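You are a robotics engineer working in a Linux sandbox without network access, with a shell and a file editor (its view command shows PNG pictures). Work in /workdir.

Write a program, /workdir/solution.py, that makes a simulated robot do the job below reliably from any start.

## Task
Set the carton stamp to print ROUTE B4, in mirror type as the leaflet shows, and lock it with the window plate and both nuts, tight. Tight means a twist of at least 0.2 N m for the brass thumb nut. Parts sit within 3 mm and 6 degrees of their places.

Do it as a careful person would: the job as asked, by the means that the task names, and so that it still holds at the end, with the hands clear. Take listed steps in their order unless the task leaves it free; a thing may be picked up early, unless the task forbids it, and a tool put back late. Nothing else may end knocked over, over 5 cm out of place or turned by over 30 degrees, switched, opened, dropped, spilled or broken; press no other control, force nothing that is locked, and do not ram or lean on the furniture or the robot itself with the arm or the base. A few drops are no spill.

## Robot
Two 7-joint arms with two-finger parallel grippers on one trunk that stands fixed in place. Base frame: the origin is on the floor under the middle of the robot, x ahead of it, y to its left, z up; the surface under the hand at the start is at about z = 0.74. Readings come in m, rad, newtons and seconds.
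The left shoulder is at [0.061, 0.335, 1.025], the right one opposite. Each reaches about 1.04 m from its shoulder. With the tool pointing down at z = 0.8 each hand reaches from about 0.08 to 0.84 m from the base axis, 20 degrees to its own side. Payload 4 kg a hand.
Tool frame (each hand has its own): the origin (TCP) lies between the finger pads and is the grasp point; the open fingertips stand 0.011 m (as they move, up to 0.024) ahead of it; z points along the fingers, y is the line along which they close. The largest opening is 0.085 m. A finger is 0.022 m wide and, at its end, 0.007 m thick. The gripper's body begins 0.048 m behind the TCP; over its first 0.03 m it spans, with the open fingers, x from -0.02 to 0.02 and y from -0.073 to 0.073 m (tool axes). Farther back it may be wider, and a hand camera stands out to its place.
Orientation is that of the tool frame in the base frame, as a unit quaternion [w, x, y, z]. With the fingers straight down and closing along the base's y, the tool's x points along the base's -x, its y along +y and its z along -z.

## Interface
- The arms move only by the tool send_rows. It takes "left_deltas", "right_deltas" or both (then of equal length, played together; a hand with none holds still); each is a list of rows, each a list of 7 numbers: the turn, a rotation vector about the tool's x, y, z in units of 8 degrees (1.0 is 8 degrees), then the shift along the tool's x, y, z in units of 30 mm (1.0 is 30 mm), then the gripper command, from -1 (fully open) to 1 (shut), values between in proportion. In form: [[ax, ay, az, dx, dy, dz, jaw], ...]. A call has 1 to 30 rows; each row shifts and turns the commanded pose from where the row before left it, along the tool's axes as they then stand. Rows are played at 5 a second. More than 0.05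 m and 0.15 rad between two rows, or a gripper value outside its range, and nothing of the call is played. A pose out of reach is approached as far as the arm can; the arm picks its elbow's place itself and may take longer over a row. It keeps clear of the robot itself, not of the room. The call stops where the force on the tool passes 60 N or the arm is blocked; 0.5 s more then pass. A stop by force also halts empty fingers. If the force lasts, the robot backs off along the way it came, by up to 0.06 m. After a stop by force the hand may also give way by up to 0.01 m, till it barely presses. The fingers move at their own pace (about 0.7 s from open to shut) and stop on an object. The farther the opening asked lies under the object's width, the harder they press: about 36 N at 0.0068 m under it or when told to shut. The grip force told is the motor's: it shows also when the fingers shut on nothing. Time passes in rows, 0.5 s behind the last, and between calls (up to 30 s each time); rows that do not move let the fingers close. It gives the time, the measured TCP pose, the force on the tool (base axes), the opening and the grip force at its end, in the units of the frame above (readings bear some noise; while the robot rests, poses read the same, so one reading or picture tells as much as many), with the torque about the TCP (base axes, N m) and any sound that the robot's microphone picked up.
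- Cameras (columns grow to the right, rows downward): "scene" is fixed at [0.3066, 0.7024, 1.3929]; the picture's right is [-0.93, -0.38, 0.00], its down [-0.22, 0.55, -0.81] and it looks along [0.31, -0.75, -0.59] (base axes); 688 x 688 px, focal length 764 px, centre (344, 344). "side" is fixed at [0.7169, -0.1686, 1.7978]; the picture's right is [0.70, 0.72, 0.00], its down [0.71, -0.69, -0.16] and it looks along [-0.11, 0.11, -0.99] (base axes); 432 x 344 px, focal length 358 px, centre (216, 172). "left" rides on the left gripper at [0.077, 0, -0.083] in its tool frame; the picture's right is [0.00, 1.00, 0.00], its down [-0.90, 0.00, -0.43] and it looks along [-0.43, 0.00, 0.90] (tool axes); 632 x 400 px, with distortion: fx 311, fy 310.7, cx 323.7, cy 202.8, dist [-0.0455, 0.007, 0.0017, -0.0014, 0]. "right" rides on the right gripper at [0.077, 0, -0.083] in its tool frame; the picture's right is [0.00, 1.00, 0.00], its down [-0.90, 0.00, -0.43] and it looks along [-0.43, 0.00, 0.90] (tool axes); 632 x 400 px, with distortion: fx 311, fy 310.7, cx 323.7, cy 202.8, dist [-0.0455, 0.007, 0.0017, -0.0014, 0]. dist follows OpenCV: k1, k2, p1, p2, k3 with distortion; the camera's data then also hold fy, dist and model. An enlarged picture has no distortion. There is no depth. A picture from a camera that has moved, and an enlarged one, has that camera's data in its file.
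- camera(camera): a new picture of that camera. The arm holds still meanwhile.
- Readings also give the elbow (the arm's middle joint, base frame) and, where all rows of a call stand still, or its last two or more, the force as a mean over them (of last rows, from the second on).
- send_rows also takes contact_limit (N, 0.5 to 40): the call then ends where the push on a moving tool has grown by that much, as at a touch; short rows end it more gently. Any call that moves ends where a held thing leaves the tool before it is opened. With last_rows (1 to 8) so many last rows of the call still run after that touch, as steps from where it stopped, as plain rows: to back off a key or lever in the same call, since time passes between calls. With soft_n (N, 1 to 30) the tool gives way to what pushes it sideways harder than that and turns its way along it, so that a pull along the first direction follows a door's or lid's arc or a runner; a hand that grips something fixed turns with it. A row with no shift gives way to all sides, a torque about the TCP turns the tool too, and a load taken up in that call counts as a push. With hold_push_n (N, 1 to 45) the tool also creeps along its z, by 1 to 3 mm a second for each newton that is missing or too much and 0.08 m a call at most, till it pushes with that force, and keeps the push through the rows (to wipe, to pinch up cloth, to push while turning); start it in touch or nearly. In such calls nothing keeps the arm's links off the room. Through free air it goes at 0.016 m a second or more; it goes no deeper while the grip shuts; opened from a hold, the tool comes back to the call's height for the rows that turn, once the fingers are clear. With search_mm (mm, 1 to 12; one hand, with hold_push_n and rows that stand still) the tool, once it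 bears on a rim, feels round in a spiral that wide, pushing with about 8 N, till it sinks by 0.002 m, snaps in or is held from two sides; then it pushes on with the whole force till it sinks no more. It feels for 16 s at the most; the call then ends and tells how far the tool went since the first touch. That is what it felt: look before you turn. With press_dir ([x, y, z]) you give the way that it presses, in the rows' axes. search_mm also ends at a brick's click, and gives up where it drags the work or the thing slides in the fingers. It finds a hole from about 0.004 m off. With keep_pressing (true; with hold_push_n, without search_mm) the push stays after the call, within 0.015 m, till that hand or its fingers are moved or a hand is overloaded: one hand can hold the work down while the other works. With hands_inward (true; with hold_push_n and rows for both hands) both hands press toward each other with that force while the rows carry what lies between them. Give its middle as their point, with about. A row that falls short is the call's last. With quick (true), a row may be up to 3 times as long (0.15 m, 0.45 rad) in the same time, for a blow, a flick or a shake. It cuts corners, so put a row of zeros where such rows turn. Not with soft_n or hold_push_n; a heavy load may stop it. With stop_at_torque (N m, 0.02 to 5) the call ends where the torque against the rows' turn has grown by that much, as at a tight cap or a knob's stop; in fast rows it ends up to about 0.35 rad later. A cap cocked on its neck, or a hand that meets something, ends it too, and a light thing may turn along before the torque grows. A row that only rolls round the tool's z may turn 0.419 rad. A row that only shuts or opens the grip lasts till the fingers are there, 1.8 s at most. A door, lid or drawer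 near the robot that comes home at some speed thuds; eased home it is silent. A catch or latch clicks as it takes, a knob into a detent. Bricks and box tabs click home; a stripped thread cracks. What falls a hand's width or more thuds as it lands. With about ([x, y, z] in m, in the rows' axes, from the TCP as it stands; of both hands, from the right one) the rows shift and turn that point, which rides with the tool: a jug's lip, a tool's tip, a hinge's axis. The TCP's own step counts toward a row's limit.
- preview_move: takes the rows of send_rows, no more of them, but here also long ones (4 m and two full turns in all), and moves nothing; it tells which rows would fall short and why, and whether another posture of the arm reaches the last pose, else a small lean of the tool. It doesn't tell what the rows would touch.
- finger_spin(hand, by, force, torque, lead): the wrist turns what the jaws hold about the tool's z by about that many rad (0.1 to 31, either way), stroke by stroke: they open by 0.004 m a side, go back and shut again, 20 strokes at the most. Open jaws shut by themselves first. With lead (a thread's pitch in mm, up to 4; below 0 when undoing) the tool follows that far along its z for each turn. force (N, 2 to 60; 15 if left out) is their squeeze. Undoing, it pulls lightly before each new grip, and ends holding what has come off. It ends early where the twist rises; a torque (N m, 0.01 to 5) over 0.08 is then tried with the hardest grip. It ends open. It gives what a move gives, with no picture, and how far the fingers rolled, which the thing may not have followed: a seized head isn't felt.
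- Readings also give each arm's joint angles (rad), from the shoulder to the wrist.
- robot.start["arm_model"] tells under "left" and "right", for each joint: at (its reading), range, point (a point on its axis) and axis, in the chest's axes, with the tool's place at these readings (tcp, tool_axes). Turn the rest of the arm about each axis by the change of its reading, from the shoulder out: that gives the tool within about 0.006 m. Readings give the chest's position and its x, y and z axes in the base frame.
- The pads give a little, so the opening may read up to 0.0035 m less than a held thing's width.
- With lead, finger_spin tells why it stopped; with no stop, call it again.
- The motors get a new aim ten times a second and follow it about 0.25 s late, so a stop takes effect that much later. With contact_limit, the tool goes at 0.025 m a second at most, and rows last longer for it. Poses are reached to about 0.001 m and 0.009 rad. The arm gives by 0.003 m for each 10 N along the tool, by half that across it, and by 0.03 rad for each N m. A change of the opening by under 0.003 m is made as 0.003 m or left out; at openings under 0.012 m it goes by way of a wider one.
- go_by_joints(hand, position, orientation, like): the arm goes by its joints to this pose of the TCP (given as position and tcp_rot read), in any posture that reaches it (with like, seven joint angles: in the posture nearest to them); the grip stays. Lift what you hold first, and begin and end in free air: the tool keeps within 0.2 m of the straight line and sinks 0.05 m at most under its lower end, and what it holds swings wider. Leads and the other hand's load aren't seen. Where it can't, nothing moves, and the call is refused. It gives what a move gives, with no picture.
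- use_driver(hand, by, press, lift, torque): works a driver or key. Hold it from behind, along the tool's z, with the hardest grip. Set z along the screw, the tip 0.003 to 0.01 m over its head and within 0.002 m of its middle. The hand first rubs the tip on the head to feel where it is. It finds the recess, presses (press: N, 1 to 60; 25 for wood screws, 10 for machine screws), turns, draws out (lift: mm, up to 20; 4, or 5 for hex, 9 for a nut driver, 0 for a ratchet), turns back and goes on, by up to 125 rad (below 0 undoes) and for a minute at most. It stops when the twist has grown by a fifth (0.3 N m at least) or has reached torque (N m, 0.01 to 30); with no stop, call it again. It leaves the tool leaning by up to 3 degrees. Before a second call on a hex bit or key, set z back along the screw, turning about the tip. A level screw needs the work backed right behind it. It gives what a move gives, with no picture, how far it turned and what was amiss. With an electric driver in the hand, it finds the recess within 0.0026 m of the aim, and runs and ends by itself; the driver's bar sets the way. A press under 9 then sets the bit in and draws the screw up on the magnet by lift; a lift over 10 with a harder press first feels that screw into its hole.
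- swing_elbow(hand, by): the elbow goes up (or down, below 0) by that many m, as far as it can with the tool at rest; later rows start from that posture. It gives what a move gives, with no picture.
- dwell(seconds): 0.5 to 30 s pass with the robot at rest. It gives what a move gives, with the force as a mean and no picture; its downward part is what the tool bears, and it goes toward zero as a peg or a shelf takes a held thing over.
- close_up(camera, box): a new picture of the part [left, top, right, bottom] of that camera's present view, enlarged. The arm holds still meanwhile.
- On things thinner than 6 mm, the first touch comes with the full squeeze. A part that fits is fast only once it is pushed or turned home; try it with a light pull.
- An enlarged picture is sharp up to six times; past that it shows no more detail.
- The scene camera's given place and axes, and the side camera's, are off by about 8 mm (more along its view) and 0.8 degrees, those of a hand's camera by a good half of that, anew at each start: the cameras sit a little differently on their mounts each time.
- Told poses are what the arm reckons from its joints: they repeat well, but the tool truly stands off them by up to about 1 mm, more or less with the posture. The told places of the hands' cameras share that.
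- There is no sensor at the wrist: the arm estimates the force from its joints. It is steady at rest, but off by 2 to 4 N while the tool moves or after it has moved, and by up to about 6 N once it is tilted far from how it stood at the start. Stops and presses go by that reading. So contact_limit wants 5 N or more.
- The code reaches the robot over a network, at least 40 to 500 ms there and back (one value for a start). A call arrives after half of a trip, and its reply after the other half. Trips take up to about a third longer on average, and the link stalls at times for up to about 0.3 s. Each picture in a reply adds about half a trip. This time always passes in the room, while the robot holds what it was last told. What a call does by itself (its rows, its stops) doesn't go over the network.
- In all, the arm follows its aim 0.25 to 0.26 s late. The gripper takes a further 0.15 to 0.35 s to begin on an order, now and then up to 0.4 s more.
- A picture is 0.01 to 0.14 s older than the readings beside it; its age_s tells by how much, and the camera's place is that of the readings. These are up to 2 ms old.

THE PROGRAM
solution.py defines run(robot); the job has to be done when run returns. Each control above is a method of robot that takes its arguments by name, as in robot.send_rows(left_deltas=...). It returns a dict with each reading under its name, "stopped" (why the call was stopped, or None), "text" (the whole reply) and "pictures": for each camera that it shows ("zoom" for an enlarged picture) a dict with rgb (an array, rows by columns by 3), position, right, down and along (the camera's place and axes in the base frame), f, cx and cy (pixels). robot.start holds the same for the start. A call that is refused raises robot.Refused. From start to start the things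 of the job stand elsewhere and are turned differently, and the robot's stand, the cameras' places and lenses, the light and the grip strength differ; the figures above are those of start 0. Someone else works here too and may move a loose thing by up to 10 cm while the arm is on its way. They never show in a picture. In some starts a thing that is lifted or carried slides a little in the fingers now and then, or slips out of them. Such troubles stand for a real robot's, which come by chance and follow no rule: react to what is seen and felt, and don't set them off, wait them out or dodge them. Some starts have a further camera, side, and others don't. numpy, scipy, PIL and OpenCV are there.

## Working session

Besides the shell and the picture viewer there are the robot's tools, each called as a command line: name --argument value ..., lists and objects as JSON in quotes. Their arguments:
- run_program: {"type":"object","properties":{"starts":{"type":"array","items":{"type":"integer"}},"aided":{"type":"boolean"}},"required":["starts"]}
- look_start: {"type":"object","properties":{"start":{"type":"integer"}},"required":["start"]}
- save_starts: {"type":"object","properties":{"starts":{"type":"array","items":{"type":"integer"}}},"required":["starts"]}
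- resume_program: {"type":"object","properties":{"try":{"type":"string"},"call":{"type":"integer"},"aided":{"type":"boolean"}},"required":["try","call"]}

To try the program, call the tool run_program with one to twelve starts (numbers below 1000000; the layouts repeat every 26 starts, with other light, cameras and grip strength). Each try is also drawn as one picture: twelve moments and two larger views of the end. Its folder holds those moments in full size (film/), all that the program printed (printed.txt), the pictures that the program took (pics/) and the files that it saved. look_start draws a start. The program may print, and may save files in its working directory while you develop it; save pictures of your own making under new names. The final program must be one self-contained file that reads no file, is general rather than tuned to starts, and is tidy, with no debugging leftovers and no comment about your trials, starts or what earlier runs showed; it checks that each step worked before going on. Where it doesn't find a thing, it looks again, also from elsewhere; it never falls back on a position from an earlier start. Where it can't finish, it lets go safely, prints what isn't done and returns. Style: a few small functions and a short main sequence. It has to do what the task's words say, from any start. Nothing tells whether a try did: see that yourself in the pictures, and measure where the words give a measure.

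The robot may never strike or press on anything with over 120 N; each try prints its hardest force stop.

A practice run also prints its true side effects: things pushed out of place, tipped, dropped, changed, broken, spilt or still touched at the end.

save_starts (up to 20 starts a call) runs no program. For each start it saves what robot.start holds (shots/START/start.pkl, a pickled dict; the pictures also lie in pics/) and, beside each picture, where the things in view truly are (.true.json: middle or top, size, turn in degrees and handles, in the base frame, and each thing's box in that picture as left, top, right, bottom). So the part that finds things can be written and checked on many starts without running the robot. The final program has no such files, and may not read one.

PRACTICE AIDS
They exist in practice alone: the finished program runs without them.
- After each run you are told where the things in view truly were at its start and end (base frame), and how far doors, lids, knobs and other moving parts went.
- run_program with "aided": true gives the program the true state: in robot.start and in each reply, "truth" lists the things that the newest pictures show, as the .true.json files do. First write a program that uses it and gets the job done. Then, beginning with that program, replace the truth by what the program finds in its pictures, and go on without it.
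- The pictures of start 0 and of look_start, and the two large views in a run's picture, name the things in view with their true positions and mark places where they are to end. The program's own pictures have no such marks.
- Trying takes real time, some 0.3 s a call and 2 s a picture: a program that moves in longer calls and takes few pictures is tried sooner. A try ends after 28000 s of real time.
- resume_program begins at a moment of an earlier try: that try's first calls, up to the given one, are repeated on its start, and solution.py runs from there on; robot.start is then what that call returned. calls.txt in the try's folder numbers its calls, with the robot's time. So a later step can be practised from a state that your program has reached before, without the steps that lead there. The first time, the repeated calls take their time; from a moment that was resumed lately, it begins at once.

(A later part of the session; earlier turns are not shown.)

```bash
cd /workdir; cat src/c_find.py src/d_hand.py
```

```text
# ---------------------------------------------------------------- finding things

GLYPHS = {  # The strokes of the mirrored type, in mm.
    'R': [(5.3, -7), (5.3, 7), (0.5, 7), (-1.8, 5), (-1.8, 2), (1, 0), (5.3, 0), (1, -1), (-4.5, -7.3)],
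    'O': [(5.9 * np.cos(a), 7 * np.sin(a)) for a in np.linspace(0, 2 * np.pi, 17)],
    'U': [(-5.7, 7), (-5.7, -3), (-3.5, -6.3), (0, -7), (3.5, -6.3), (5.7, -3), (5.7, 7)],
    'T': [(-6, 7), (6, 7), (0, 7), (0, -7)],
    'E': [(-3.5, 7), (3.6, 7), (3.6, 0), (-3.4, 0), (3.6, 0), (3.6, -7), (-3.8, -7)],
    'B': [(4.4, 0.3), (0, 0.3), (-2.5, 1.8), (-3, 4.5), (-1, 7), (4.4, 7), (4.4, -7), (-1, -7),
          (-3.8, -6), (-4.6, -3), (-2, 0)],
    '4': [(-2.6, -7), (-2.6, 7), (4.7, -1.8), (-4.5, -1.8)],
    '7': [(3, 7), (-3.5, 7), (2, -7)],
    '2': [(3.8, 5), (1, 7), (-1.8, 6), (-2.7, 2.8), (-1, -1), (3, -7), (-4.2, -7)],
    'A': [(-5.5, -7.3), (0, 6.8), (5.5, -7.3), (3, -2.3), (-3, -2.3)],
}
PAD = rectangle(0.0085, 0.0097, 0.032, 0.0336)
NUT = np.vstack([circle(0.0128, 0.013), circle(0.0042, 0.013, inward=-1)])
UPTURNED_NUT = np.vstack([circle(0.0128, 0.010), circle(0.0042, 0.013, inward=-1)])
PLATE = np.vstack([rectangle(0.128, 0.023, 0, 0.006, count=12),
                   rectangle(0.073, 0.01125, 0, 0.006, inward=-1, count=12)])


def type_face(strokes):
    image = np.zeros((245, 245), np.uint8)
    image[122 - 85:122 + 86, 122 - 97:122 + 98] = 255
    cv2.polylines(image, [np.int32(np.array(strokes)[:, ::-1] * 10 + 122)], False, 0, 36)
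    return template(cv2.resize(cv2.blur(image, (9, 9)), (49, 49), interpolation=cv2.INTER_AREA))


FACES = {name: type_face(strokes) for name, strokes in GLYPHS.items()}


def peaks(mask, blur, least):
    mass = cv2.GaussianBlur(mask.astype(np.float32), (0, 0), blur)
    return (mass > least) & (mass == cv2.dilate(mass, np.ones((3 * blur, 3 * blur))))


def spots(view, kind):
    """Places where the pad of an upright block, or a nut, seems to show."""
    what, height = ('pad', 0.034) if kind == 'block' else ('nut', 0.01)
    rgb, points = view.patch(shift(0.65, 0, TABLE + height), 0.4, 0.62, 0.002)
    on_wood = cv2.blur(woody(rgb).astype(np.float32), (27, 27)) > 0.6
    return points[peaks(shows(rgb, what), 4, 0.09) & ~on_wood]


def find_block(view, point, least=0.72):
    """The upright block whose top shows near this point, or None."""
    lift = shift(z=0.0348)
    T = match(view, shift(*point[:2], TABLE) @ lift, FACES, 0.0005, orange, 0.006, range(0, 360, 8))[2]
    for _ in range(2):
        T = fit(view, T @ inv(lift), PAD, orange, ON_TABLE, (0.002, 0.001))[1]
        score, name, T = match(view, T @ lift, FACES, 0.0005, orange, 0.001, (0, 90, 180, 270))
    share, T = fit(view, T @ inv(lift), PAD, orange, ON_TABLE, (0.002, 0.001))
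    return Thing(name, T) if score > least and share > 0.6 else None


def find_nut(view, point, least=0.72):
    """The nut that lies flat near this point, or None. Upside down, its collar stands above its rim."""
    radius = norm(grid(ruler(0.017, 0.0005), ruler(0.017, 0.0005))[:, :, 0], axis=-1)
    ring = {'nut': template((radius > 0.0042) & (radius < 0.0128))}
    score, _, T = match(view, shift(*point[:2], TABLE + 0.013), ring, 0.0005, yellow, 0.008, [0])
    (share, T), (other_share, other) = (
        fit(view, T @ shift(z=-0.013), outline, yellow, (0.01, 0.01, 0, 0, 0, 0), (0.002, 0.001))
        for outline in (NUT, UPTURNED_NUT))
    note('nut', score, share, other_share)
    if score < least or max(share, other_share) < 0.6:
        return None
    if other_share > share + 0.15:
        return Thing('nut', on_table('nut', other @ spin('x', 180)), fallen=True)
    return Thing('nut', T)


def find_plate(view, near, reach, yaws):
    p = abs(grid(ruler(0.14, 0.002), ruler(0.034, 0.002))[:, :, 0])
    shape = (p[..., 0] < 0.128) & (p[..., 1] < 0.023) & ((p[..., 0] > 0.073) | (p[..., 1] > 0.011))
    score, _, T = match(view, near @ shift(z=0.004), {'plate': template(shape)}, 0.002, blue, reach, yaws)
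    share, T = fit(view, T @ shift(z=-0.004), PLATE, navy, ON_TABLE)
    return Thing('plate', T) if score > 0.72 and share > 0.3 else None


def find_leaflet(view, stamp):
    """The leaflet's foot: a long step from shadow to white behind the stamp."""
    p = grid(ruler(0.22, 0.002), ruler(0.008, 0.002))[:, :, 0]
    step = {'leaflet': template(np.sign(p[..., 1]) * (abs(p[..., 0]) < 0.2))}
    behind = stamp @ shift(0, 0.22, TABLE - STAMP_TOP)
    score, _, T = match(view, behind, step, 0.002, lambda rgb: rgb[..., 2], 0.15, range(-10, 11))
    return score, T


def label_contrast(view, block):
    """How strongly a dark print stands out on the block's front."""
    face = view.sample(apply(block, grid(ruler(0.0065, 0.0003), [-0.01], 0.0215 + ruler(0.0065, 0.0003))))
    dark, light = np.percentile(face.mean(-1), (8, 75))
    return 1 - dark / light


class Sketch:
    """A view's votes for a kind of thing, on the xy plane of T: 1 its colour, -1 another, 0 unknown."""

    def __init__(self, view, T, half, step, kind, stamp):
        rgb, self.points = view.patch(T, *half, step, outside=0)
        self.into, self.step = inv(T), step
        self.camera = apply(self.into, view.pose[:3, 3])
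        # The stamp's top is itself a little creamy.
        creamy = np.where(self.cover([box(0.132, 0.028, -0.03, 0, stamp)]), 0.095, 0.05)
        rgb = cv2.GaussianBlur(rgb, (0, 0), 0.7)
        # Dark grey may be a finger or deep shade, which tell nothing.
        telling = rgb.mean(-1) > np.where(woody(rgb), 0.2, 0.35)
        self.votes = np.where(shows(rgb, kind, creamy), 1.0, -1.0 * telling)

    def cover(self, corners):
        """The part of the sketch that these boxes take up."""
        rays = apply(self.into, corners) - self.camera
        on_plane = (self.camera - rays * self.camera[2] / rays[..., 2:])[..., :2]
        mask = np.zeros(self.points.shape[:2], np.uint8)
        pixels = on_plane / self.step + (np.array(mask.shape) - 1) / 2
        for part in np.int32(pixels[..., ::-1] * 16).copy():
            cv2.fillConvexPoly(mask, cv2.convexHull(part), 1, shift=4)
        return mask.view(bool)

    def contrast(self, corners):
        """2 where the boxes fill a patch of the colour exactly."""
        inside = self.cover(corners)
        rim = cv2.dilate(inside.view(np.uint8), np.ones((9, 9))).view(bool) & ~inside
        return sum(sign * self.votes[part].sum() / (abs(self.votes[part]).sum() + 0.1 * part.sum() + 1)
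                   for sign, part in ((1, inside), (-1, rim)))


LIES = {'block': [spin('x', 0), spin('y', 90), spin('x', 104), spin('x', 180)],
        'nut': [spin('x', 0), spin('x', 90), spin('x', 180)],
        'plate': [spin('x', 0), spin('x', 90)]}


def on_table(kind, T):
    return shift(z=TABLE - apply(T, SHAPES[kind])[..., 2].min()) @ T


def find_stray(sketches, kind, point):
    """The thing near this point, however it lies, as it best fills its colour in all sketches; or None."""
    shape, random = SHAPES[kind], np.random.default_rng(0)
    middle = shape[..., 2].max() / 2 * UP
    radius = norm(shape - middle, axis=-1).max()

    def score(T):
        corners = apply(T, shape)
        sunk = max(TABLE - 0.001 - corners[..., 2].min(), 0)
        return sum(sketch.votes[sketch.cover(corners)].sum() for sketch in sketches) - sunk * 3e5

    def climb(T, tries, step, free):
        best = score(T)
        for _ in range(tries):
            x = random.normal(0, step, 6) * (random.random(6) < 0.5)
            moved = shift(*apply(T, middle) + x[:3] * (1, 1, free)) @ pose(turn=x[5] / radius * UP)
            moved = moved @ pose(turn=rotvec(T)) @ pose(turn=free * x[3:] * (1 / 0.02, 1 / radius, 0)) @ pose(-middle)
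            if (tried := score(moved)) > best:
                best, T = tried, moved
        return best, T

    def best_of(poses, free):
        for keep, tries, step in ((20, 50, 0.005), (6, 200, 0.002), (1, 300, 0.0008)):
            ranked = sorted((climb(T, tries, step, free) for T in poses), key=lambda found: -found[0])
            poses = [T for _, T in ranked[:keep]]
        return ranked[0]

    def about(centre, lies):
        return [pose(centre) @ spin('z', yaw) @ lie @ pose(-middle) for lie in lies for yaw in range(0, 360, 20)]

    point = apply(best_of(about(point, LIES[kind][:2]), 1)[1], middle)
    stable = [on_table(kind, T) for T in about(point, LIES[kind])]
    if kind == 'plate':
        stable += about((*point[:2], PLATE_REST + 0.003), LIES[kind][:1])
    stable_score, T = best_of(stable, 0)
    leaning = [spin(axis, angle) for axis in 'xy' for angle in (45, 135)]
    free_score, free = best_of(about(point, LIES[kind] + leaning) + [T], 1)
    note('stray', kind, stable_score / max(free_score, 1), apply(free, middle), slant(free))
    fallen = slant(T) > 1
    if stable_score < 0.94 * free_score:
        T, fallen = free, True
    if kind == 'nut':
        T = T @ pose(turn=np.arctan2(-T[2, 0], T[2, 1]) * UP)
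    if kind == 'plate' and slant(T) > 90:
        T = T @ pose(2 * middle) @ spin('x', 180)
    if kind == 'plate' and T[1, 0] > 0:
        T = T @ spin('z', 180)
    contrast = np.median([sketch.contrast(apply(T, shape)) for sketch in sketches])
    note('fallen', kind, contrast, apply(T, middle), slant(T))
    return Thing(kind, T, fallen) if contrast > 1.1 else None


# ---------------------------------------------------------------- the arms

MOUNT = pose((0.0769, 0, -0.0829)) @ spin('y', -25.5) @ spin('z', 90)
TOOL_LENGTH, REACH, TRAVEL_HEIGHT = 0.3095, 0.727, 0.93
HOME_JOINTS = (-0.4, 0.45, -0.5, 1.6, 0.25, 1.2, 0.9)


def fingertip(width):
    """How far the fingertips stand ahead of the TCP at this opening."""
    return np.sqrt(0.0575 ** 2 - (width / 2 - 0.0057) ** 2) - 0.033


def raised(T):
    return shift(z=max(TRAVEL_HEIGHT - T[2, 3], 0)) @ T


def swing_and_twist(T):
    swing = unit(np.cross(-UP, T[:3, 2])) * np.arccos(np.clip(-T[2, 2], -1, 1))
    level = pose(turn=-swing) @ T @ DOWN
    return swing, np.arctan2(level[1, 0], level[0, 0])


def swung(position, swing, twist):
    return pose(position, swing) @ pose(turn=twist * UP) @ DOWN


def eased(T, most):
    """The tool pose T with its lean cut down to so many radians."""
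    swing, twist = swing_and_twist(T)
    return swung(T[:3, 3], unit(swing) * min(norm(swing), most), twist)


class Hand:
    """One arm with its gripper and its camera."""

    def __init__(self, robot, name):
        self.robot, self.name, self.side = robot, name, 1 if name == 'left' else -1
        self.shoulder = np.array(robot.start['chest position']) + (0.06, 0.33 * self.side, 0)
        self.home = tool((0.42, 0.39 * self.side, 0.98), 90 * self.side)
        self.white = np.median(robot.start['pictures'][name]['rgb'].reshape(-1, 3), 0)
        self.correction, self.stamp, self.jaw = np.eye(4), None, -1.0
        self.offset, self.looks, self.load = np.zeros(3), 0, None
        self.read(robot.start)

    def read(self, reply):
        w, x, y, z = reply[self.name + '_tcp_rot']
        self.at = pose(reply[self.name + '_position'] + self.offset, Rotation.from_quat([x, y, z, w]).as_rotvec())
        self.aim, self.calls, self.stopped = self.at, 0, reply.get('stopped') or ''
        self.width, self.joints = reply[self.name + '_grip_width'], reply[self.name + '_joint angles']
        self.elbow = reply[self.name + '_elbow']

    def wrist(self, T):
        return T[:3, 3] - TOOL_LENGTH * T[:3, 2] - self.shoulder

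    def lean(self, T):
        """T, leaned away from the shoulder as far as is needed to reach it."""
        for _ in range(400):
            if norm(self.wrist(T)) <= REACH:
                break
            axis = unit(np.cross(T[:3, 2], T[:3, 3] - self.shoulder))
            T = T @ pose(turn=0.002 * axis @ T[:3, :3])
        return T

    def wrist_angles(self, T):
        """The last two joints' angles at T, with the elbow up and a little out."""
        length, out = norm(self.wrist(T)), unit(self.wrist(T))
        sag = np.arccos(np.clip((length ** 2 + 0.3143 ** 2 - 0.4208 ** 2) / (2 * length * 0.3143), -1, 1))
        elbow = UP + (0, 0.3 * self.side, 0)
        forearm = (out * np.cos(sag) - unit(elbow - out * (elbow @ out)) * np.sin(sag)) @ T[:3, :3]
        return np.arccos(forearm[2]), -self.side * np.arctan2(forearm[1], forearm[0])

    def reaches(self, T, slack=0.0):
        """Whether the arm gets to T with its wrist at ease and clear of the other, parked hand."""
        hand = apply(T, [(0, 0, 0), (0, 0, -TOOL_LENGTH)])[:, :2]
        if norm(self.wrist(T)) > REACH + slack or norm(hand - self.home[:2, 3] * (1, -1), axis=1).min() < 0.25:
            return False
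        bend, roll = self.wrist_angles(T)
        return 0.45 < bend < 1.9 and abs(roll) < 2.65

    def strain(self, T):
        """Grows as the tool leans, and as the last joint or the reach nears its end."""
        stretch = max(norm(self.wrist(T)) - REACH + 0.005, 0) / 0.005
        return (slant(T @ DOWN) / 28) ** 2 + (self.wrist_angles(T)[1] / 2.2) ** 4 + stretch ** 2

    def way_to(self, goal, step):
        """A straight way that turns the tool in the direction that its last joint allows."""
        (swing0, twist0), (swing1, twist1) = swing_and_twist(self.aim), swing_and_twist(goal)
        start, line, ways = self.aim[:3, 3], goal[:3, 3] - self.aim[:3, 3], []
        for twist in (twist1 - twist0 + np.pi) % (2 * np.pi) + np.array([-1, -3, 1]) * np.pi:
            count = int(max(norm(line) / step, (abs(twist) + norm(swing1 - swing0)) / 0.12)) + 1
            way = [self.lean(swung(start + k * line, swing0 + k * (swing1 - swing0), twist0 + k * twist))
                   for k in np.arange(1, count + 1) / count]
            rolls = np.unwrap([self.joints[6]] + [self.wrist_angles(T)[1] for T in way])
            ways.append((abs(rolls[-1]), way))
        return min(ways, key=lambda option: option[0])[1]

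    def mind_wall(self):
        """Raises an elbow that has swung out toward the wall."""
        wall = -0.48 if self.stamp is None else self.stamp[1, 3] - WALL
        if self.elbow[1] < wall + 0.115 and self.at[2, 3] > TRAVEL_HEIGHT - 0.06:
            with contextlib.suppress(self.robot.Refused):
                note('tuck', self.elbow)
                self.read(self.robot.swing_elbow(hand=self.name, by=0.15))
                note('tucked', self.elbow)

    def play(self, way, **options):
        """Sends the poses as rows; tells whether the tool got to the last one."""
        batch = 30 if options or self.side > 0 else 10
        for first in range(0, len(way), batch):
            self.mind_wall()
            poses, calls = [self.aim] + way[first:first + batch], self.calls + 1
            steps = [inv(a) @ b for a, b in zip(poses, poses[1:])]
            rows = [np.r_[np.degrees(rotvec(d)) / 8, d[:3, 3] / 0.03, self.jaw].tolist() for d in steps]
            self.read(self.robot.send_rows(**{self.name + '_deltas': rows}, **options))
            if self.load and ('left the tool' in self.stopped or self.width < self.load.grasp.width - 0.004):
                raise Lost
            distance, angle = gap(poses[-1], self.at)
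            if self.stopped or distance > 0.005 or angle > 1.7:
                return False
            # The readings scatter round the commanded pose, so they correct it only in part.
            off, weight = inv(poses[-1]) @ self.at, 1 / min(calls, 5)
            self.aim, self.calls = poses[-1] @ pose(weight * off[:3, 3], weight * rotvec(off)), calls
        return True

    def feel_to(self, goal, limit=8):
        """Goes slowly and stops at a touch."""
        return self.play(self.way_to(goal, 0.003), contact_limit=limit)

    def move(self, goal, step=0.035):
        for _ in range(3):
            way = self.way_to(goal, step)
            if self.play(way + way[-1:]):
                return
            if 'force' in self.stopped or 'blocked' in self.stopped:
                break
        raise Failed(f'the {self.name} hand did not get where it was sent ({self.stopped or "out of reach"})')

    def rise(self):
        if self.aim[2, 3] < TRAVEL_HEIGHT - 0.005:
            self.move(raised(self.aim), 0.02)

    def travel(self, goal):
        """Up, across and down, unless the goal is at hand."""
        distance, angle = gap(self.at, goal)
        if distance > 0.01 or angle > 5:
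            self.rise()
            self.move(raised(goal))
        if goal[2, 3] < TRAVEL_HEIGHT:
            self.move(goal, 0.02)

    def park(self):
        if gap(self.at, self.home)[0] > 0.01:
            self.travel(self.home)
        if abs(np.subtract(self.joints, HOME_JOINTS)).max() > 1.2:
            x, y, z, w = Rotation.from_matrix(self.home[:3, :3]).as_quat().tolist()
            with contextlib.suppress(self.robot.Refused):
                self.read(self.robot.go_by_joints(hand=self.name, position=self.home[:3, 3].tolist(),
                                                  orientation=[w, x, y, z], like=list(HOME_JOINTS)))

    def grip(self, width):
        jaw = float(np.clip(1 - 2 * width / 0.085, -1, 1))
        if jaw != self.jaw:
            self.jaw = jaw
            self.play([self.aim] * 3)

    def release(self):
        """Opens a little and rises."""
        self.load = None
        if self.jaw == 1:
            self.grip(self.width + 0.008)
        self.rise()

    def spin(self, by, torque, force=15):
        """Turns the nut between the fingers; gives the twist that stopped it, or 0."""
        self.load, lead = None, THREAD_PITCH if by > 0 else -THREAD_PITCH
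        reply = self.robot.finger_spin(hand=self.name, by=by, lead=lead, torque=torque, force=force)
        self.read(reply)
        note('spin', by, torque, reply['fingers rolled'], self.stopped, self.width, self.at[2, 3] * 1000 - 800)
        self.jaw = 1 if reply[self.name + '_grasp_force'] > 5 else 1 - 2 * self.width / 0.085
        told = re.search(r'([\d.]+) N m', self.stopped)
        return float(told[1]) if told else torque * ('twist' in self.stopped)

    def look(self, point=None, half=0.03):
        """The whole view, or an enlarged one of the surroundings of a point."""
        box = np.array([0, 0, 632, 400])
        if point is not None:
            p = apply(inv(self.at @ MOUNT @ self.correction), point + grid(*[(-half, half)] * 2).reshape(-1, 3))
            pixels = np.clip(311 * p[:, :2] / np.maximum(p[:, 2:], 0.01) + (323, 202), 0, (632, 400))
            size = np.clip(np.ptp(pixels, axis=0), (106, 68), (632, 400))
            corner = np.clip((pixels.min(0) + pixels.max(0) - size) / 2, 0, (632, 400) - size)
            box = np.r_[corner, corner + size].astype(int)
        picture = self.robot.close_up(camera=self.name, box=box.tolist())['pictures']['zoom']
        # The tool's readings stand a little off the camera's; they are brought in line with those.
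        self.looks += 1
        off = (picture['position'] - (self.at @ MOUNT)[:3, 3]) / min(self.looks, 10)
        self.offset, self.at, self.aim = self.offset + off, pose(off) @ self.at, pose(off) @ self.aim
        return View(picture, self.white, self.correction)
```

```bash
cd /workdir; cat src/e_plan.py
```

```text
# ---------------------------------------------------------------- room and grasps

def solid(T, half_x, half_y, top):
    """An obstacle: a box in the frame T that is open downward."""
    return inv(T), np.array([half_x, half_y, top])


def solids_of(thing):
    solids = []
    for corners in thing.corners:
        middle, size, angle = cv2.minAreaRect(np.float32(corners[:, :2] * 1000))
        T = shift(*np.divide(middle, 1000)) @ spin('z', angle)
        solids.append(solid(T, *np.divide(size, 2000), corners[:, 2].max()))
    return solids


def solids_of_stamp(stamp):
    """The stamp in its cradle, and the wall beside it."""
    solids = [solid(stamp, 0.158, 0.045, -0.076), solid(stamp, 0.130, 0.026, 0),
              solid(stamp @ shift(WALL + 0.97), 1, 1, 1)]
    for side in (1, -1):
        solids += [solid(stamp @ shift(0.1155 * side), 0.026, 0.037, -0.018),
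                   solid(stamp @ shift(STUD_X * side), 0.005, 0.005, STUD_TOP)]
    return solids


def clearances(points, solids):
    """For each point, about how far it is from the nearest solid; below 0 inside."""
    least = np.full(points.shape[:-1], np.inf)
    for into, size in solids:
        x, y, z = np.moveaxis(apply(into, points), -1, 0)
        least = np.minimum(least, np.maximum(np.maximum(abs(x) - size[0], abs(y) - size[1]), z - size[2]))
    return least


@functools.cache
def gripper_points(width):
    """Points on the fingers, their links, the body, the cameras and the wrist, in the tool frame."""
    h, t = width * 500, fingertip(width) * 1000
    profile = np.array([(20, 0, -48), (17, h - 1, t - 40), (11, h, t - 38), (11, h, t), (11, h + 7.5, t),
                        (11, h + 7.5, t - 6), (9, h + 14, t - 6.5), (14, h + 14, t - 39), (14, h + 32, t - 48),
                        (14, 68, -72), (20, 68, -95), (19.5, 10, -75), (19.5, h + 3, t - 43), (19.5, 4, -55)])
    line = np.linspace(profile[:-1], profile[1:], 6).reshape(-1, 3)
    points = [line * (across, side, 1) for across in (-1, 0, 1) for side in (-1, 1)]
    for x0, x1, y, z0, z1 in [(-54, -30, 15, -122, -84), (65, 98, 22, -115, -83), (-38, 38, 38, -200, -102),
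                              (38, 78, 46, -165, -139), (-46, 46, 46, -310, -200)]:
        points.append(grid(np.linspace(x0, x1, 4), np.linspace(-y, y, 4), np.linspace(z0, z1, 4)).reshape(-1, 3))
    return np.vstack(points) / 1000


@dataclass
class Grasp:
    """The tool's pose in a thing's frame as it closes, and once the pads have squared the thing."""
    closing: np.ndarray
    holding: np.ndarray
    width: float
    opening: float
    cost: float


def pinches(thing, middle, axis, width, depths, asides=(0,), tilts=range(-54, 55, 6), rolls=(0,), skews=(0,), cost=0):
    """Grasps across two faces, in mm and degrees. Both fingers reach the depth below the faces' middle."""
    up = thing.pose[2, :3]
    if abs(up @ axis) > 0.72:
        return
    down = unit(np.multiply(axis, up @ axis) - up)
    frame = pose(np.divide(middle, 1000))
    frame[:3, :3] = np.c_[np.cross(axis, down), axis, down]
    # A nut is too small to be caught by the corner of a tilted finger.
    corner = 0 if thing.kind == 'nut' else 11
    for flip, depth, aside, tilt, roll in itertools.product((0, 180), depths, asides, tilts, rolls):
        tip = depth + width / 2 * abs(np.tan(np.radians(roll))) - corner * abs(np.sin(np.radians(tilt)))
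        T = spin('z', flip) @ spin('x', roll) @ shift(aside / 1000, 0, tip / 1000) @ spin('y', tilt)
        T = T @ shift(z=-fingertip(width / 1000))
        poor = cost + (depths[0] - depth) / 2 + 1.5 * (aside / (max(map(abs, asides)) or 1)) ** 2 + abs(roll) / 4
        for skew, spare in itertools.product(skews, (13, 8)):
            opening = (width + spare + abs(skew) / 3) / 1000
            yield Grasp(frame @ spin('z', skew) @ T, frame @ T, width / 1000, opening,
                        poor + (spare < 10) + abs(skew) / 10)


def grasps(thing):
    """The grasps that can bring the thing to its place, others, and those for a tight spot."""
    X, Y, Z = np.eye(3)
    tight = dict(tilts=range(-48, 49, 12), rolls=(0, 12, -12), skews=(0, 15, -15, 30, -30), cost=3)
    if thing.kind == 'nut':
        head, axes = (0, 0, 8), [spin('z', angle)[:3, 0] for angle in range(0, 180, 15)]
        yield [grasp for axis in axes for grasp in pinches(thing, head, axis, 25.5, (5, 1.5), tilts=(0,))]
        yield [grasp for axis in axes for grasp in
               pinches(thing, head, axis, 25.5, (5, 2, 0, -1.5), tilts=range(-60, 61, 6))]
        yield [*pinches(thing, head, X, 25.5, (4, 1), (0, 6, -6), **tight),
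               *pinches(thing, (0, 0, 6.5), Z, 13, (4, 0), **tight)]
    elif thing.kind == 'plate':
        # A far plate is reached by rolling the tool.
        across = list(pinches(thing, (0, 0, 3), Y, 46, (6, 4.5, 3, 2), (0, 15, 30), (0, 8, 16, 24), range(-18, 19)))
        yield across

        def rails(asides, tilts, rolls):
            return [grasp for y in (17, -17) for grasp in
                    pinches(thing, (0, y, 3), Y, 12, (2, 0.5, -1), asides, tilts, rolls, cost=3)]

        yield across + rails((0,), (0, 12, 24), range(-24, 25, 4))
        upper, ends = 17 * np.sign(thing.pose[2, 1]), (0, 45, -45, 90, -90)
        yield [*rails((0, 30, -30), (16, 24, 32, 40), range(-16, 17, 2)),
               *pinches(thing, (0, 0, 3), Y, 46, (6, 2, 0), ends, tight['tilts'], range(-24, 25, 8), cost=3),
               *pinches(thing, (0, upper, 3), Z, 6, (8, 3), ends, tight['tilts'], range(-30, 31, 15), cost=3)]
    else:
        head, foot, asides = (0, 0, 24), (0, 0, 6), (0, 3, -3, 6, -6)
        front = list(pinches(thing, head, Y, 20, (7, 3), asides))
        yield [grasp for grasp in front if slant(grasp.holding) > 148]
        faces = [(head, X, 18), (head, Y, 20), (foot, Y, 30), ((0, 0, 18), Z, 36)]
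        yield front + [*pinches(thing, *faces[0], (7, 3), asides), *pinches(thing, *faces[0], (7, 3), skews=(15, -15)),
                       *(grasp for face in faces[2:] for grasp in pinches(thing, *face, (6, 3, 0), cost=2))]
        yield [grasp for face in faces for grasp in pinches(thing, *face, (4, -1), asides[:3], **tight)]


def snags(thing, grasp):
    """Whether the fingers would meet a block on their way down, or close on more than its two faces."""
    if thing.kind != 'block':
        return False
    way = np.multiply.outer((0, 0.008, 0.016), thing.pose[2:3, :3])
    points = np.vstack([*(apply(grasp.closing, gripper_points(grasp.opening)) + way),
                        apply(grasp.holding, gripper_points(grasp.width + 0.005))])[:, None]
    return np.maximum(SHAPES['block'].min(1) - points, points - SHAPES['block'].max(1)).max(-1).min() < 0.002


# Other ways than upright to set a fallen thing down, with their costs. A leaning thing drops flat.
MAKESHIFTS = {'block': [(11, spin('y', 90)), (11, spin('y', -90))],
              'nut': [(1, spin('x', 30)), (1, spin('x', -30)), (12, spin('x', 90)), (12, spin('x', -90))],
              'plate': [(0, spin('x', 180))] + [(10, spin('x', angle)) for angle in (50, -50, 130, -130)]}


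class Bench:
    """What is known of the things on the table."""

    def __init__(self):
        self.things, self.tried, self.trail = [], [], []
        self.stamp, self.rest, self.leaflet, self.leaflet_score = None, None, None, 0.6

    def named(self, name):
        return [thing for thing in self.things if thing.name == name and not thing.placed]

    def forget(self, thing):
        self.things = [other for other in self.things if other is not thing]

    def miss(self, thing, point=None):
        """Forgets a thing whose place is in doubt, but not where to look for it."""
        self.forget(thing)
        self.trail.append(thing.middle if point is None else point)

    def note(self, new):
        """Enters a sighting in place of what was known of that thing or of that spot."""
        for old in [old for old in self.things if not old.placed]:
            if norm(old.middle - new.middle) < 0.012 or old.name == new.name and new.name not in ('nut', 'block'):
                self.forget(old)
        self.things.append(new)

    def solids(self, stamp, but=None):
        solids = solids_of_stamp(stamp)
        if self.leaflet is not None:
            solids.append(solid(self.leaflet @ spin('x', -28) @ shift(y=0.1), 0.215, 0.1, 0.33))
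        if self.rest is not None:
            solids += [solid(self.rest @ shift(x), 0.007, 0.033, 0) for x in (0.086, -0.086)]
            solids.append(solid(self.rest, 0.086, 0.006, 0))
        return solids + [part for thing in self.things if thing is not but for part in solids_of(thing)]

    def in_sight(self, points, camera):
        rays = np.linspace(points, camera, 60)[2:40]
        return clearances(rays, self.solids(self.stamp)).min(0) > 0

    def sketch(self, view, T, half, step, kind):
        """A sketch without the things of that kind that are known already."""
        sketch = Sketch(view, T, half, step, kind, self.stamp)
        for thing in self.things:
            if thing.kind == kind:
                known = sketch.cover(thing.middle + 1.15 * (thing.corners - thing.middle))
                sketch.votes[known] = 0
        return sketch

    def portrait(self, view, point, half, kind):
        """A sketch that faces the camera; what known things hide does not count against the thing."""
        sketch = self.sketch(view, pose(point, rotvec(view.pose)), (half, half), half / 45, kind)
        camera, rays = view.pose[:3, 3], sketch.points - view.pose[:3, 3]
        sketch.votes[(sketch.votes < 0) & ~self.in_sight(sketch.points, camera)] = 0
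        if kind == 'nut':
            # Its flat faces look like wood, so that colour counts where the bare table lies behind.
            bare = self.in_sight(camera + rays * (TABLE - 0.01 - camera[2]) / rays[..., 2:], camera)
            sketch.votes[bare & woody(view.sample(sketch.points))] = 1
        return sketch

    def strays(self, view, kind, radius):
        """Places where a view shows a kind's colour though no such thing is known there; the likeliest last."""
        sketch = self.sketch(view, shift(0.65, 0, TABLE + 0.008), (0.4, 0.6), 0.002, kind)
        blur, least = (20, 0.07) if kind == 'plate' else (4, 0.3)
        places = []
        for point in sketch.points[peaks(sketch.votes > 0, blur, least)]:
            ray = np.linspace(point, view.pose[:3, 3], 100)
            place = ray[np.flatnonzero(np.r_[True, clearances(ray[1:], self.solids(self.stamp)) < 0.005])[-1]]
            near = any(norm((place - point)[:2]) < radius for point in self.trail)
            x, y, _ = apply(inv(self.stamp), place)
            hidden = self.leaflet is not None and apply(inv(self.leaflet), place)[1] > 0
            if near and x < WALL - 0.05 and y > -TABLE_EDGE and not hidden:
                places.append(place)
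        return sorted(places, key=lambda place: -norm(place - self.trail[-1]))

    def pose_cost(self, hand, T, grasp, solids, budget=np.inf):
        """Infinite where the hand would not reach or not fit; else higher the more awkward it is."""
        if not hand.reaches(T, 0.02) or not hand.reaches(hand.lean(raised(T)), 0.02):
            return np.inf
        cost = hand.strain(T)
        for width, least, ample in ((grasp.opening, 0.0015, 0.007), (grasp.width, 0.0005, 0.0035)):
            if cost > budget:
                return np.inf
            points = apply(hand.lean(T), gripper_points(width))
            if points[:, 2].min() < TABLE + 0.0005 or (room := clearances(points, solids).min()) < least:
                return np.inf
            cost += max(ample - room, 0) / 0.0013
        # Beyond the ground that the job's things stand on, the room is not known.
        hull = ConvexHull([thing.pose[:2, 3] for thing in self.things] + [T[:2, 3], (0.3, 0.4), (0.3, -0.4)])
        astray = (points[points[:, 2] < 0.91, :2] @ hull.equations[:, :2].T + hull.equations[:, 2]).max()
        cost += 6 * sum(distance < 0.012 and angle < 25 for distance, angle in (gap(T, old) for old in self.tried))
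        return cost + max(astray - 0.055, 0) / 0.01

    def free_spots(self, thing, facing):
        """Costs and poses for setting a thing down in front of the stamp, upright if that can be done."""
        solids, plate = self.solids(self.stamp, thing), thing.kind == 'plate'
        foot = (PLATE if plate else circle(0.01, 0))[:, [0, 1, 4]] @ self.stamp[:3, :3].T
        places = grid(np.arange(0.44, 0.6, 0.02), ruler(0.16, 0.02), [TABLE]).reshape(-1, 3)
        room = np.minimum(clearances(places[:, None] + foot, solids).min(1), 0.06)
        room -= 0.05 * norm(places[:, :2] - (0.52, 0), axis=1)
        best = [places[np.where(half, room, -1).argmax()] for half in (places[:, 1] > 0, places[:, 1] < 0)]
        lies = [(0, np.eye(4))]
        if thing.fallen:
            lies += MAKESHIFTS[thing.kind] + ([] if plate else [(30, pose(turn=rotvec(thing.pose)))])
        spots = []
        for place, (cost, lie), yaw in itertools.product(best, lies, range(0, 360, 180 if plate else 30)):
            T = on_table(thing.kind, pose(place, rotvec(self.stamp)) @ spin('z', yaw) @ lie)
            # A lying thing is best stood up with its top toward the robot.
            cost += 2 + 2 * T[0, 2] if cost else gap(T, thing.pose if plate else facing)[1] / (20 if plate else 180)
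            spots.append((cost, T))
        return spots

    def plan(self, hands, thing, places):
        """Hand, grasp and goal: one of places(hand) if a grasp suits both ends, else a free spot."""
        spots = [(6 + cost, T) for cost, T in self.free_spots(thing, places(hands[0])[0])]
        drop = shift(z=0.016 if thing.kind == 'plate' else 0)
        best, chosen = np.inf, None
        for rank, options in enumerate(grasps(thing)):
            final = rank == 0
            for hand in () if final and thing.fallen else hands:
                goals = [(0, T) for T in places(hand)] if final else spots
                solids, least = self.solids(hand.stamp, thing), min(cost for cost, _ in goals)
                for grasp in sorted(options, key=lambda option: option.cost):
                    if grasp.cost + least > best:
                        break
                    cost = grasp.cost
                    cost += self.pose_cost(hand, thing.pose @ grasp.closing, grasp, solids, best - least - cost)
                    for extra, goal in goals if cost + least < best and not snags(thing, grasp) else ():
                        total = cost + extra
                        total += self.pose_cost(hand, drop @ goal @ grasp.holding, grasp, solids, best - total)
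                        if total < best:
                            best, chosen = total, Load(hand, thing, grasp, thing.pose, goal, final, inv(grasp.holding))
            if best < (6, 20, np.inf)[rank]:
                break
        if chosen is None:
            self.miss(thing)
            raise Failed(f'no hand can get at {thing.name}')
        note('plan', thing.name, chosen.hand.name, chosen.final, best, chosen.grasp.width, slant(thing.pose @ chosen.grasp.closing @ DOWN), slant(chosen.goal), thing.middle)
        return chosen


@dataclass
class Load:
    """A thing to be carried to a goal; inside is its pose in the tool's frame."""
    hand: Hand
    thing: Thing
    grasp: Grasp
    origin: np.ndarray
    goal: np.ndarray
    final: bool
    inside: np.ndarray
```

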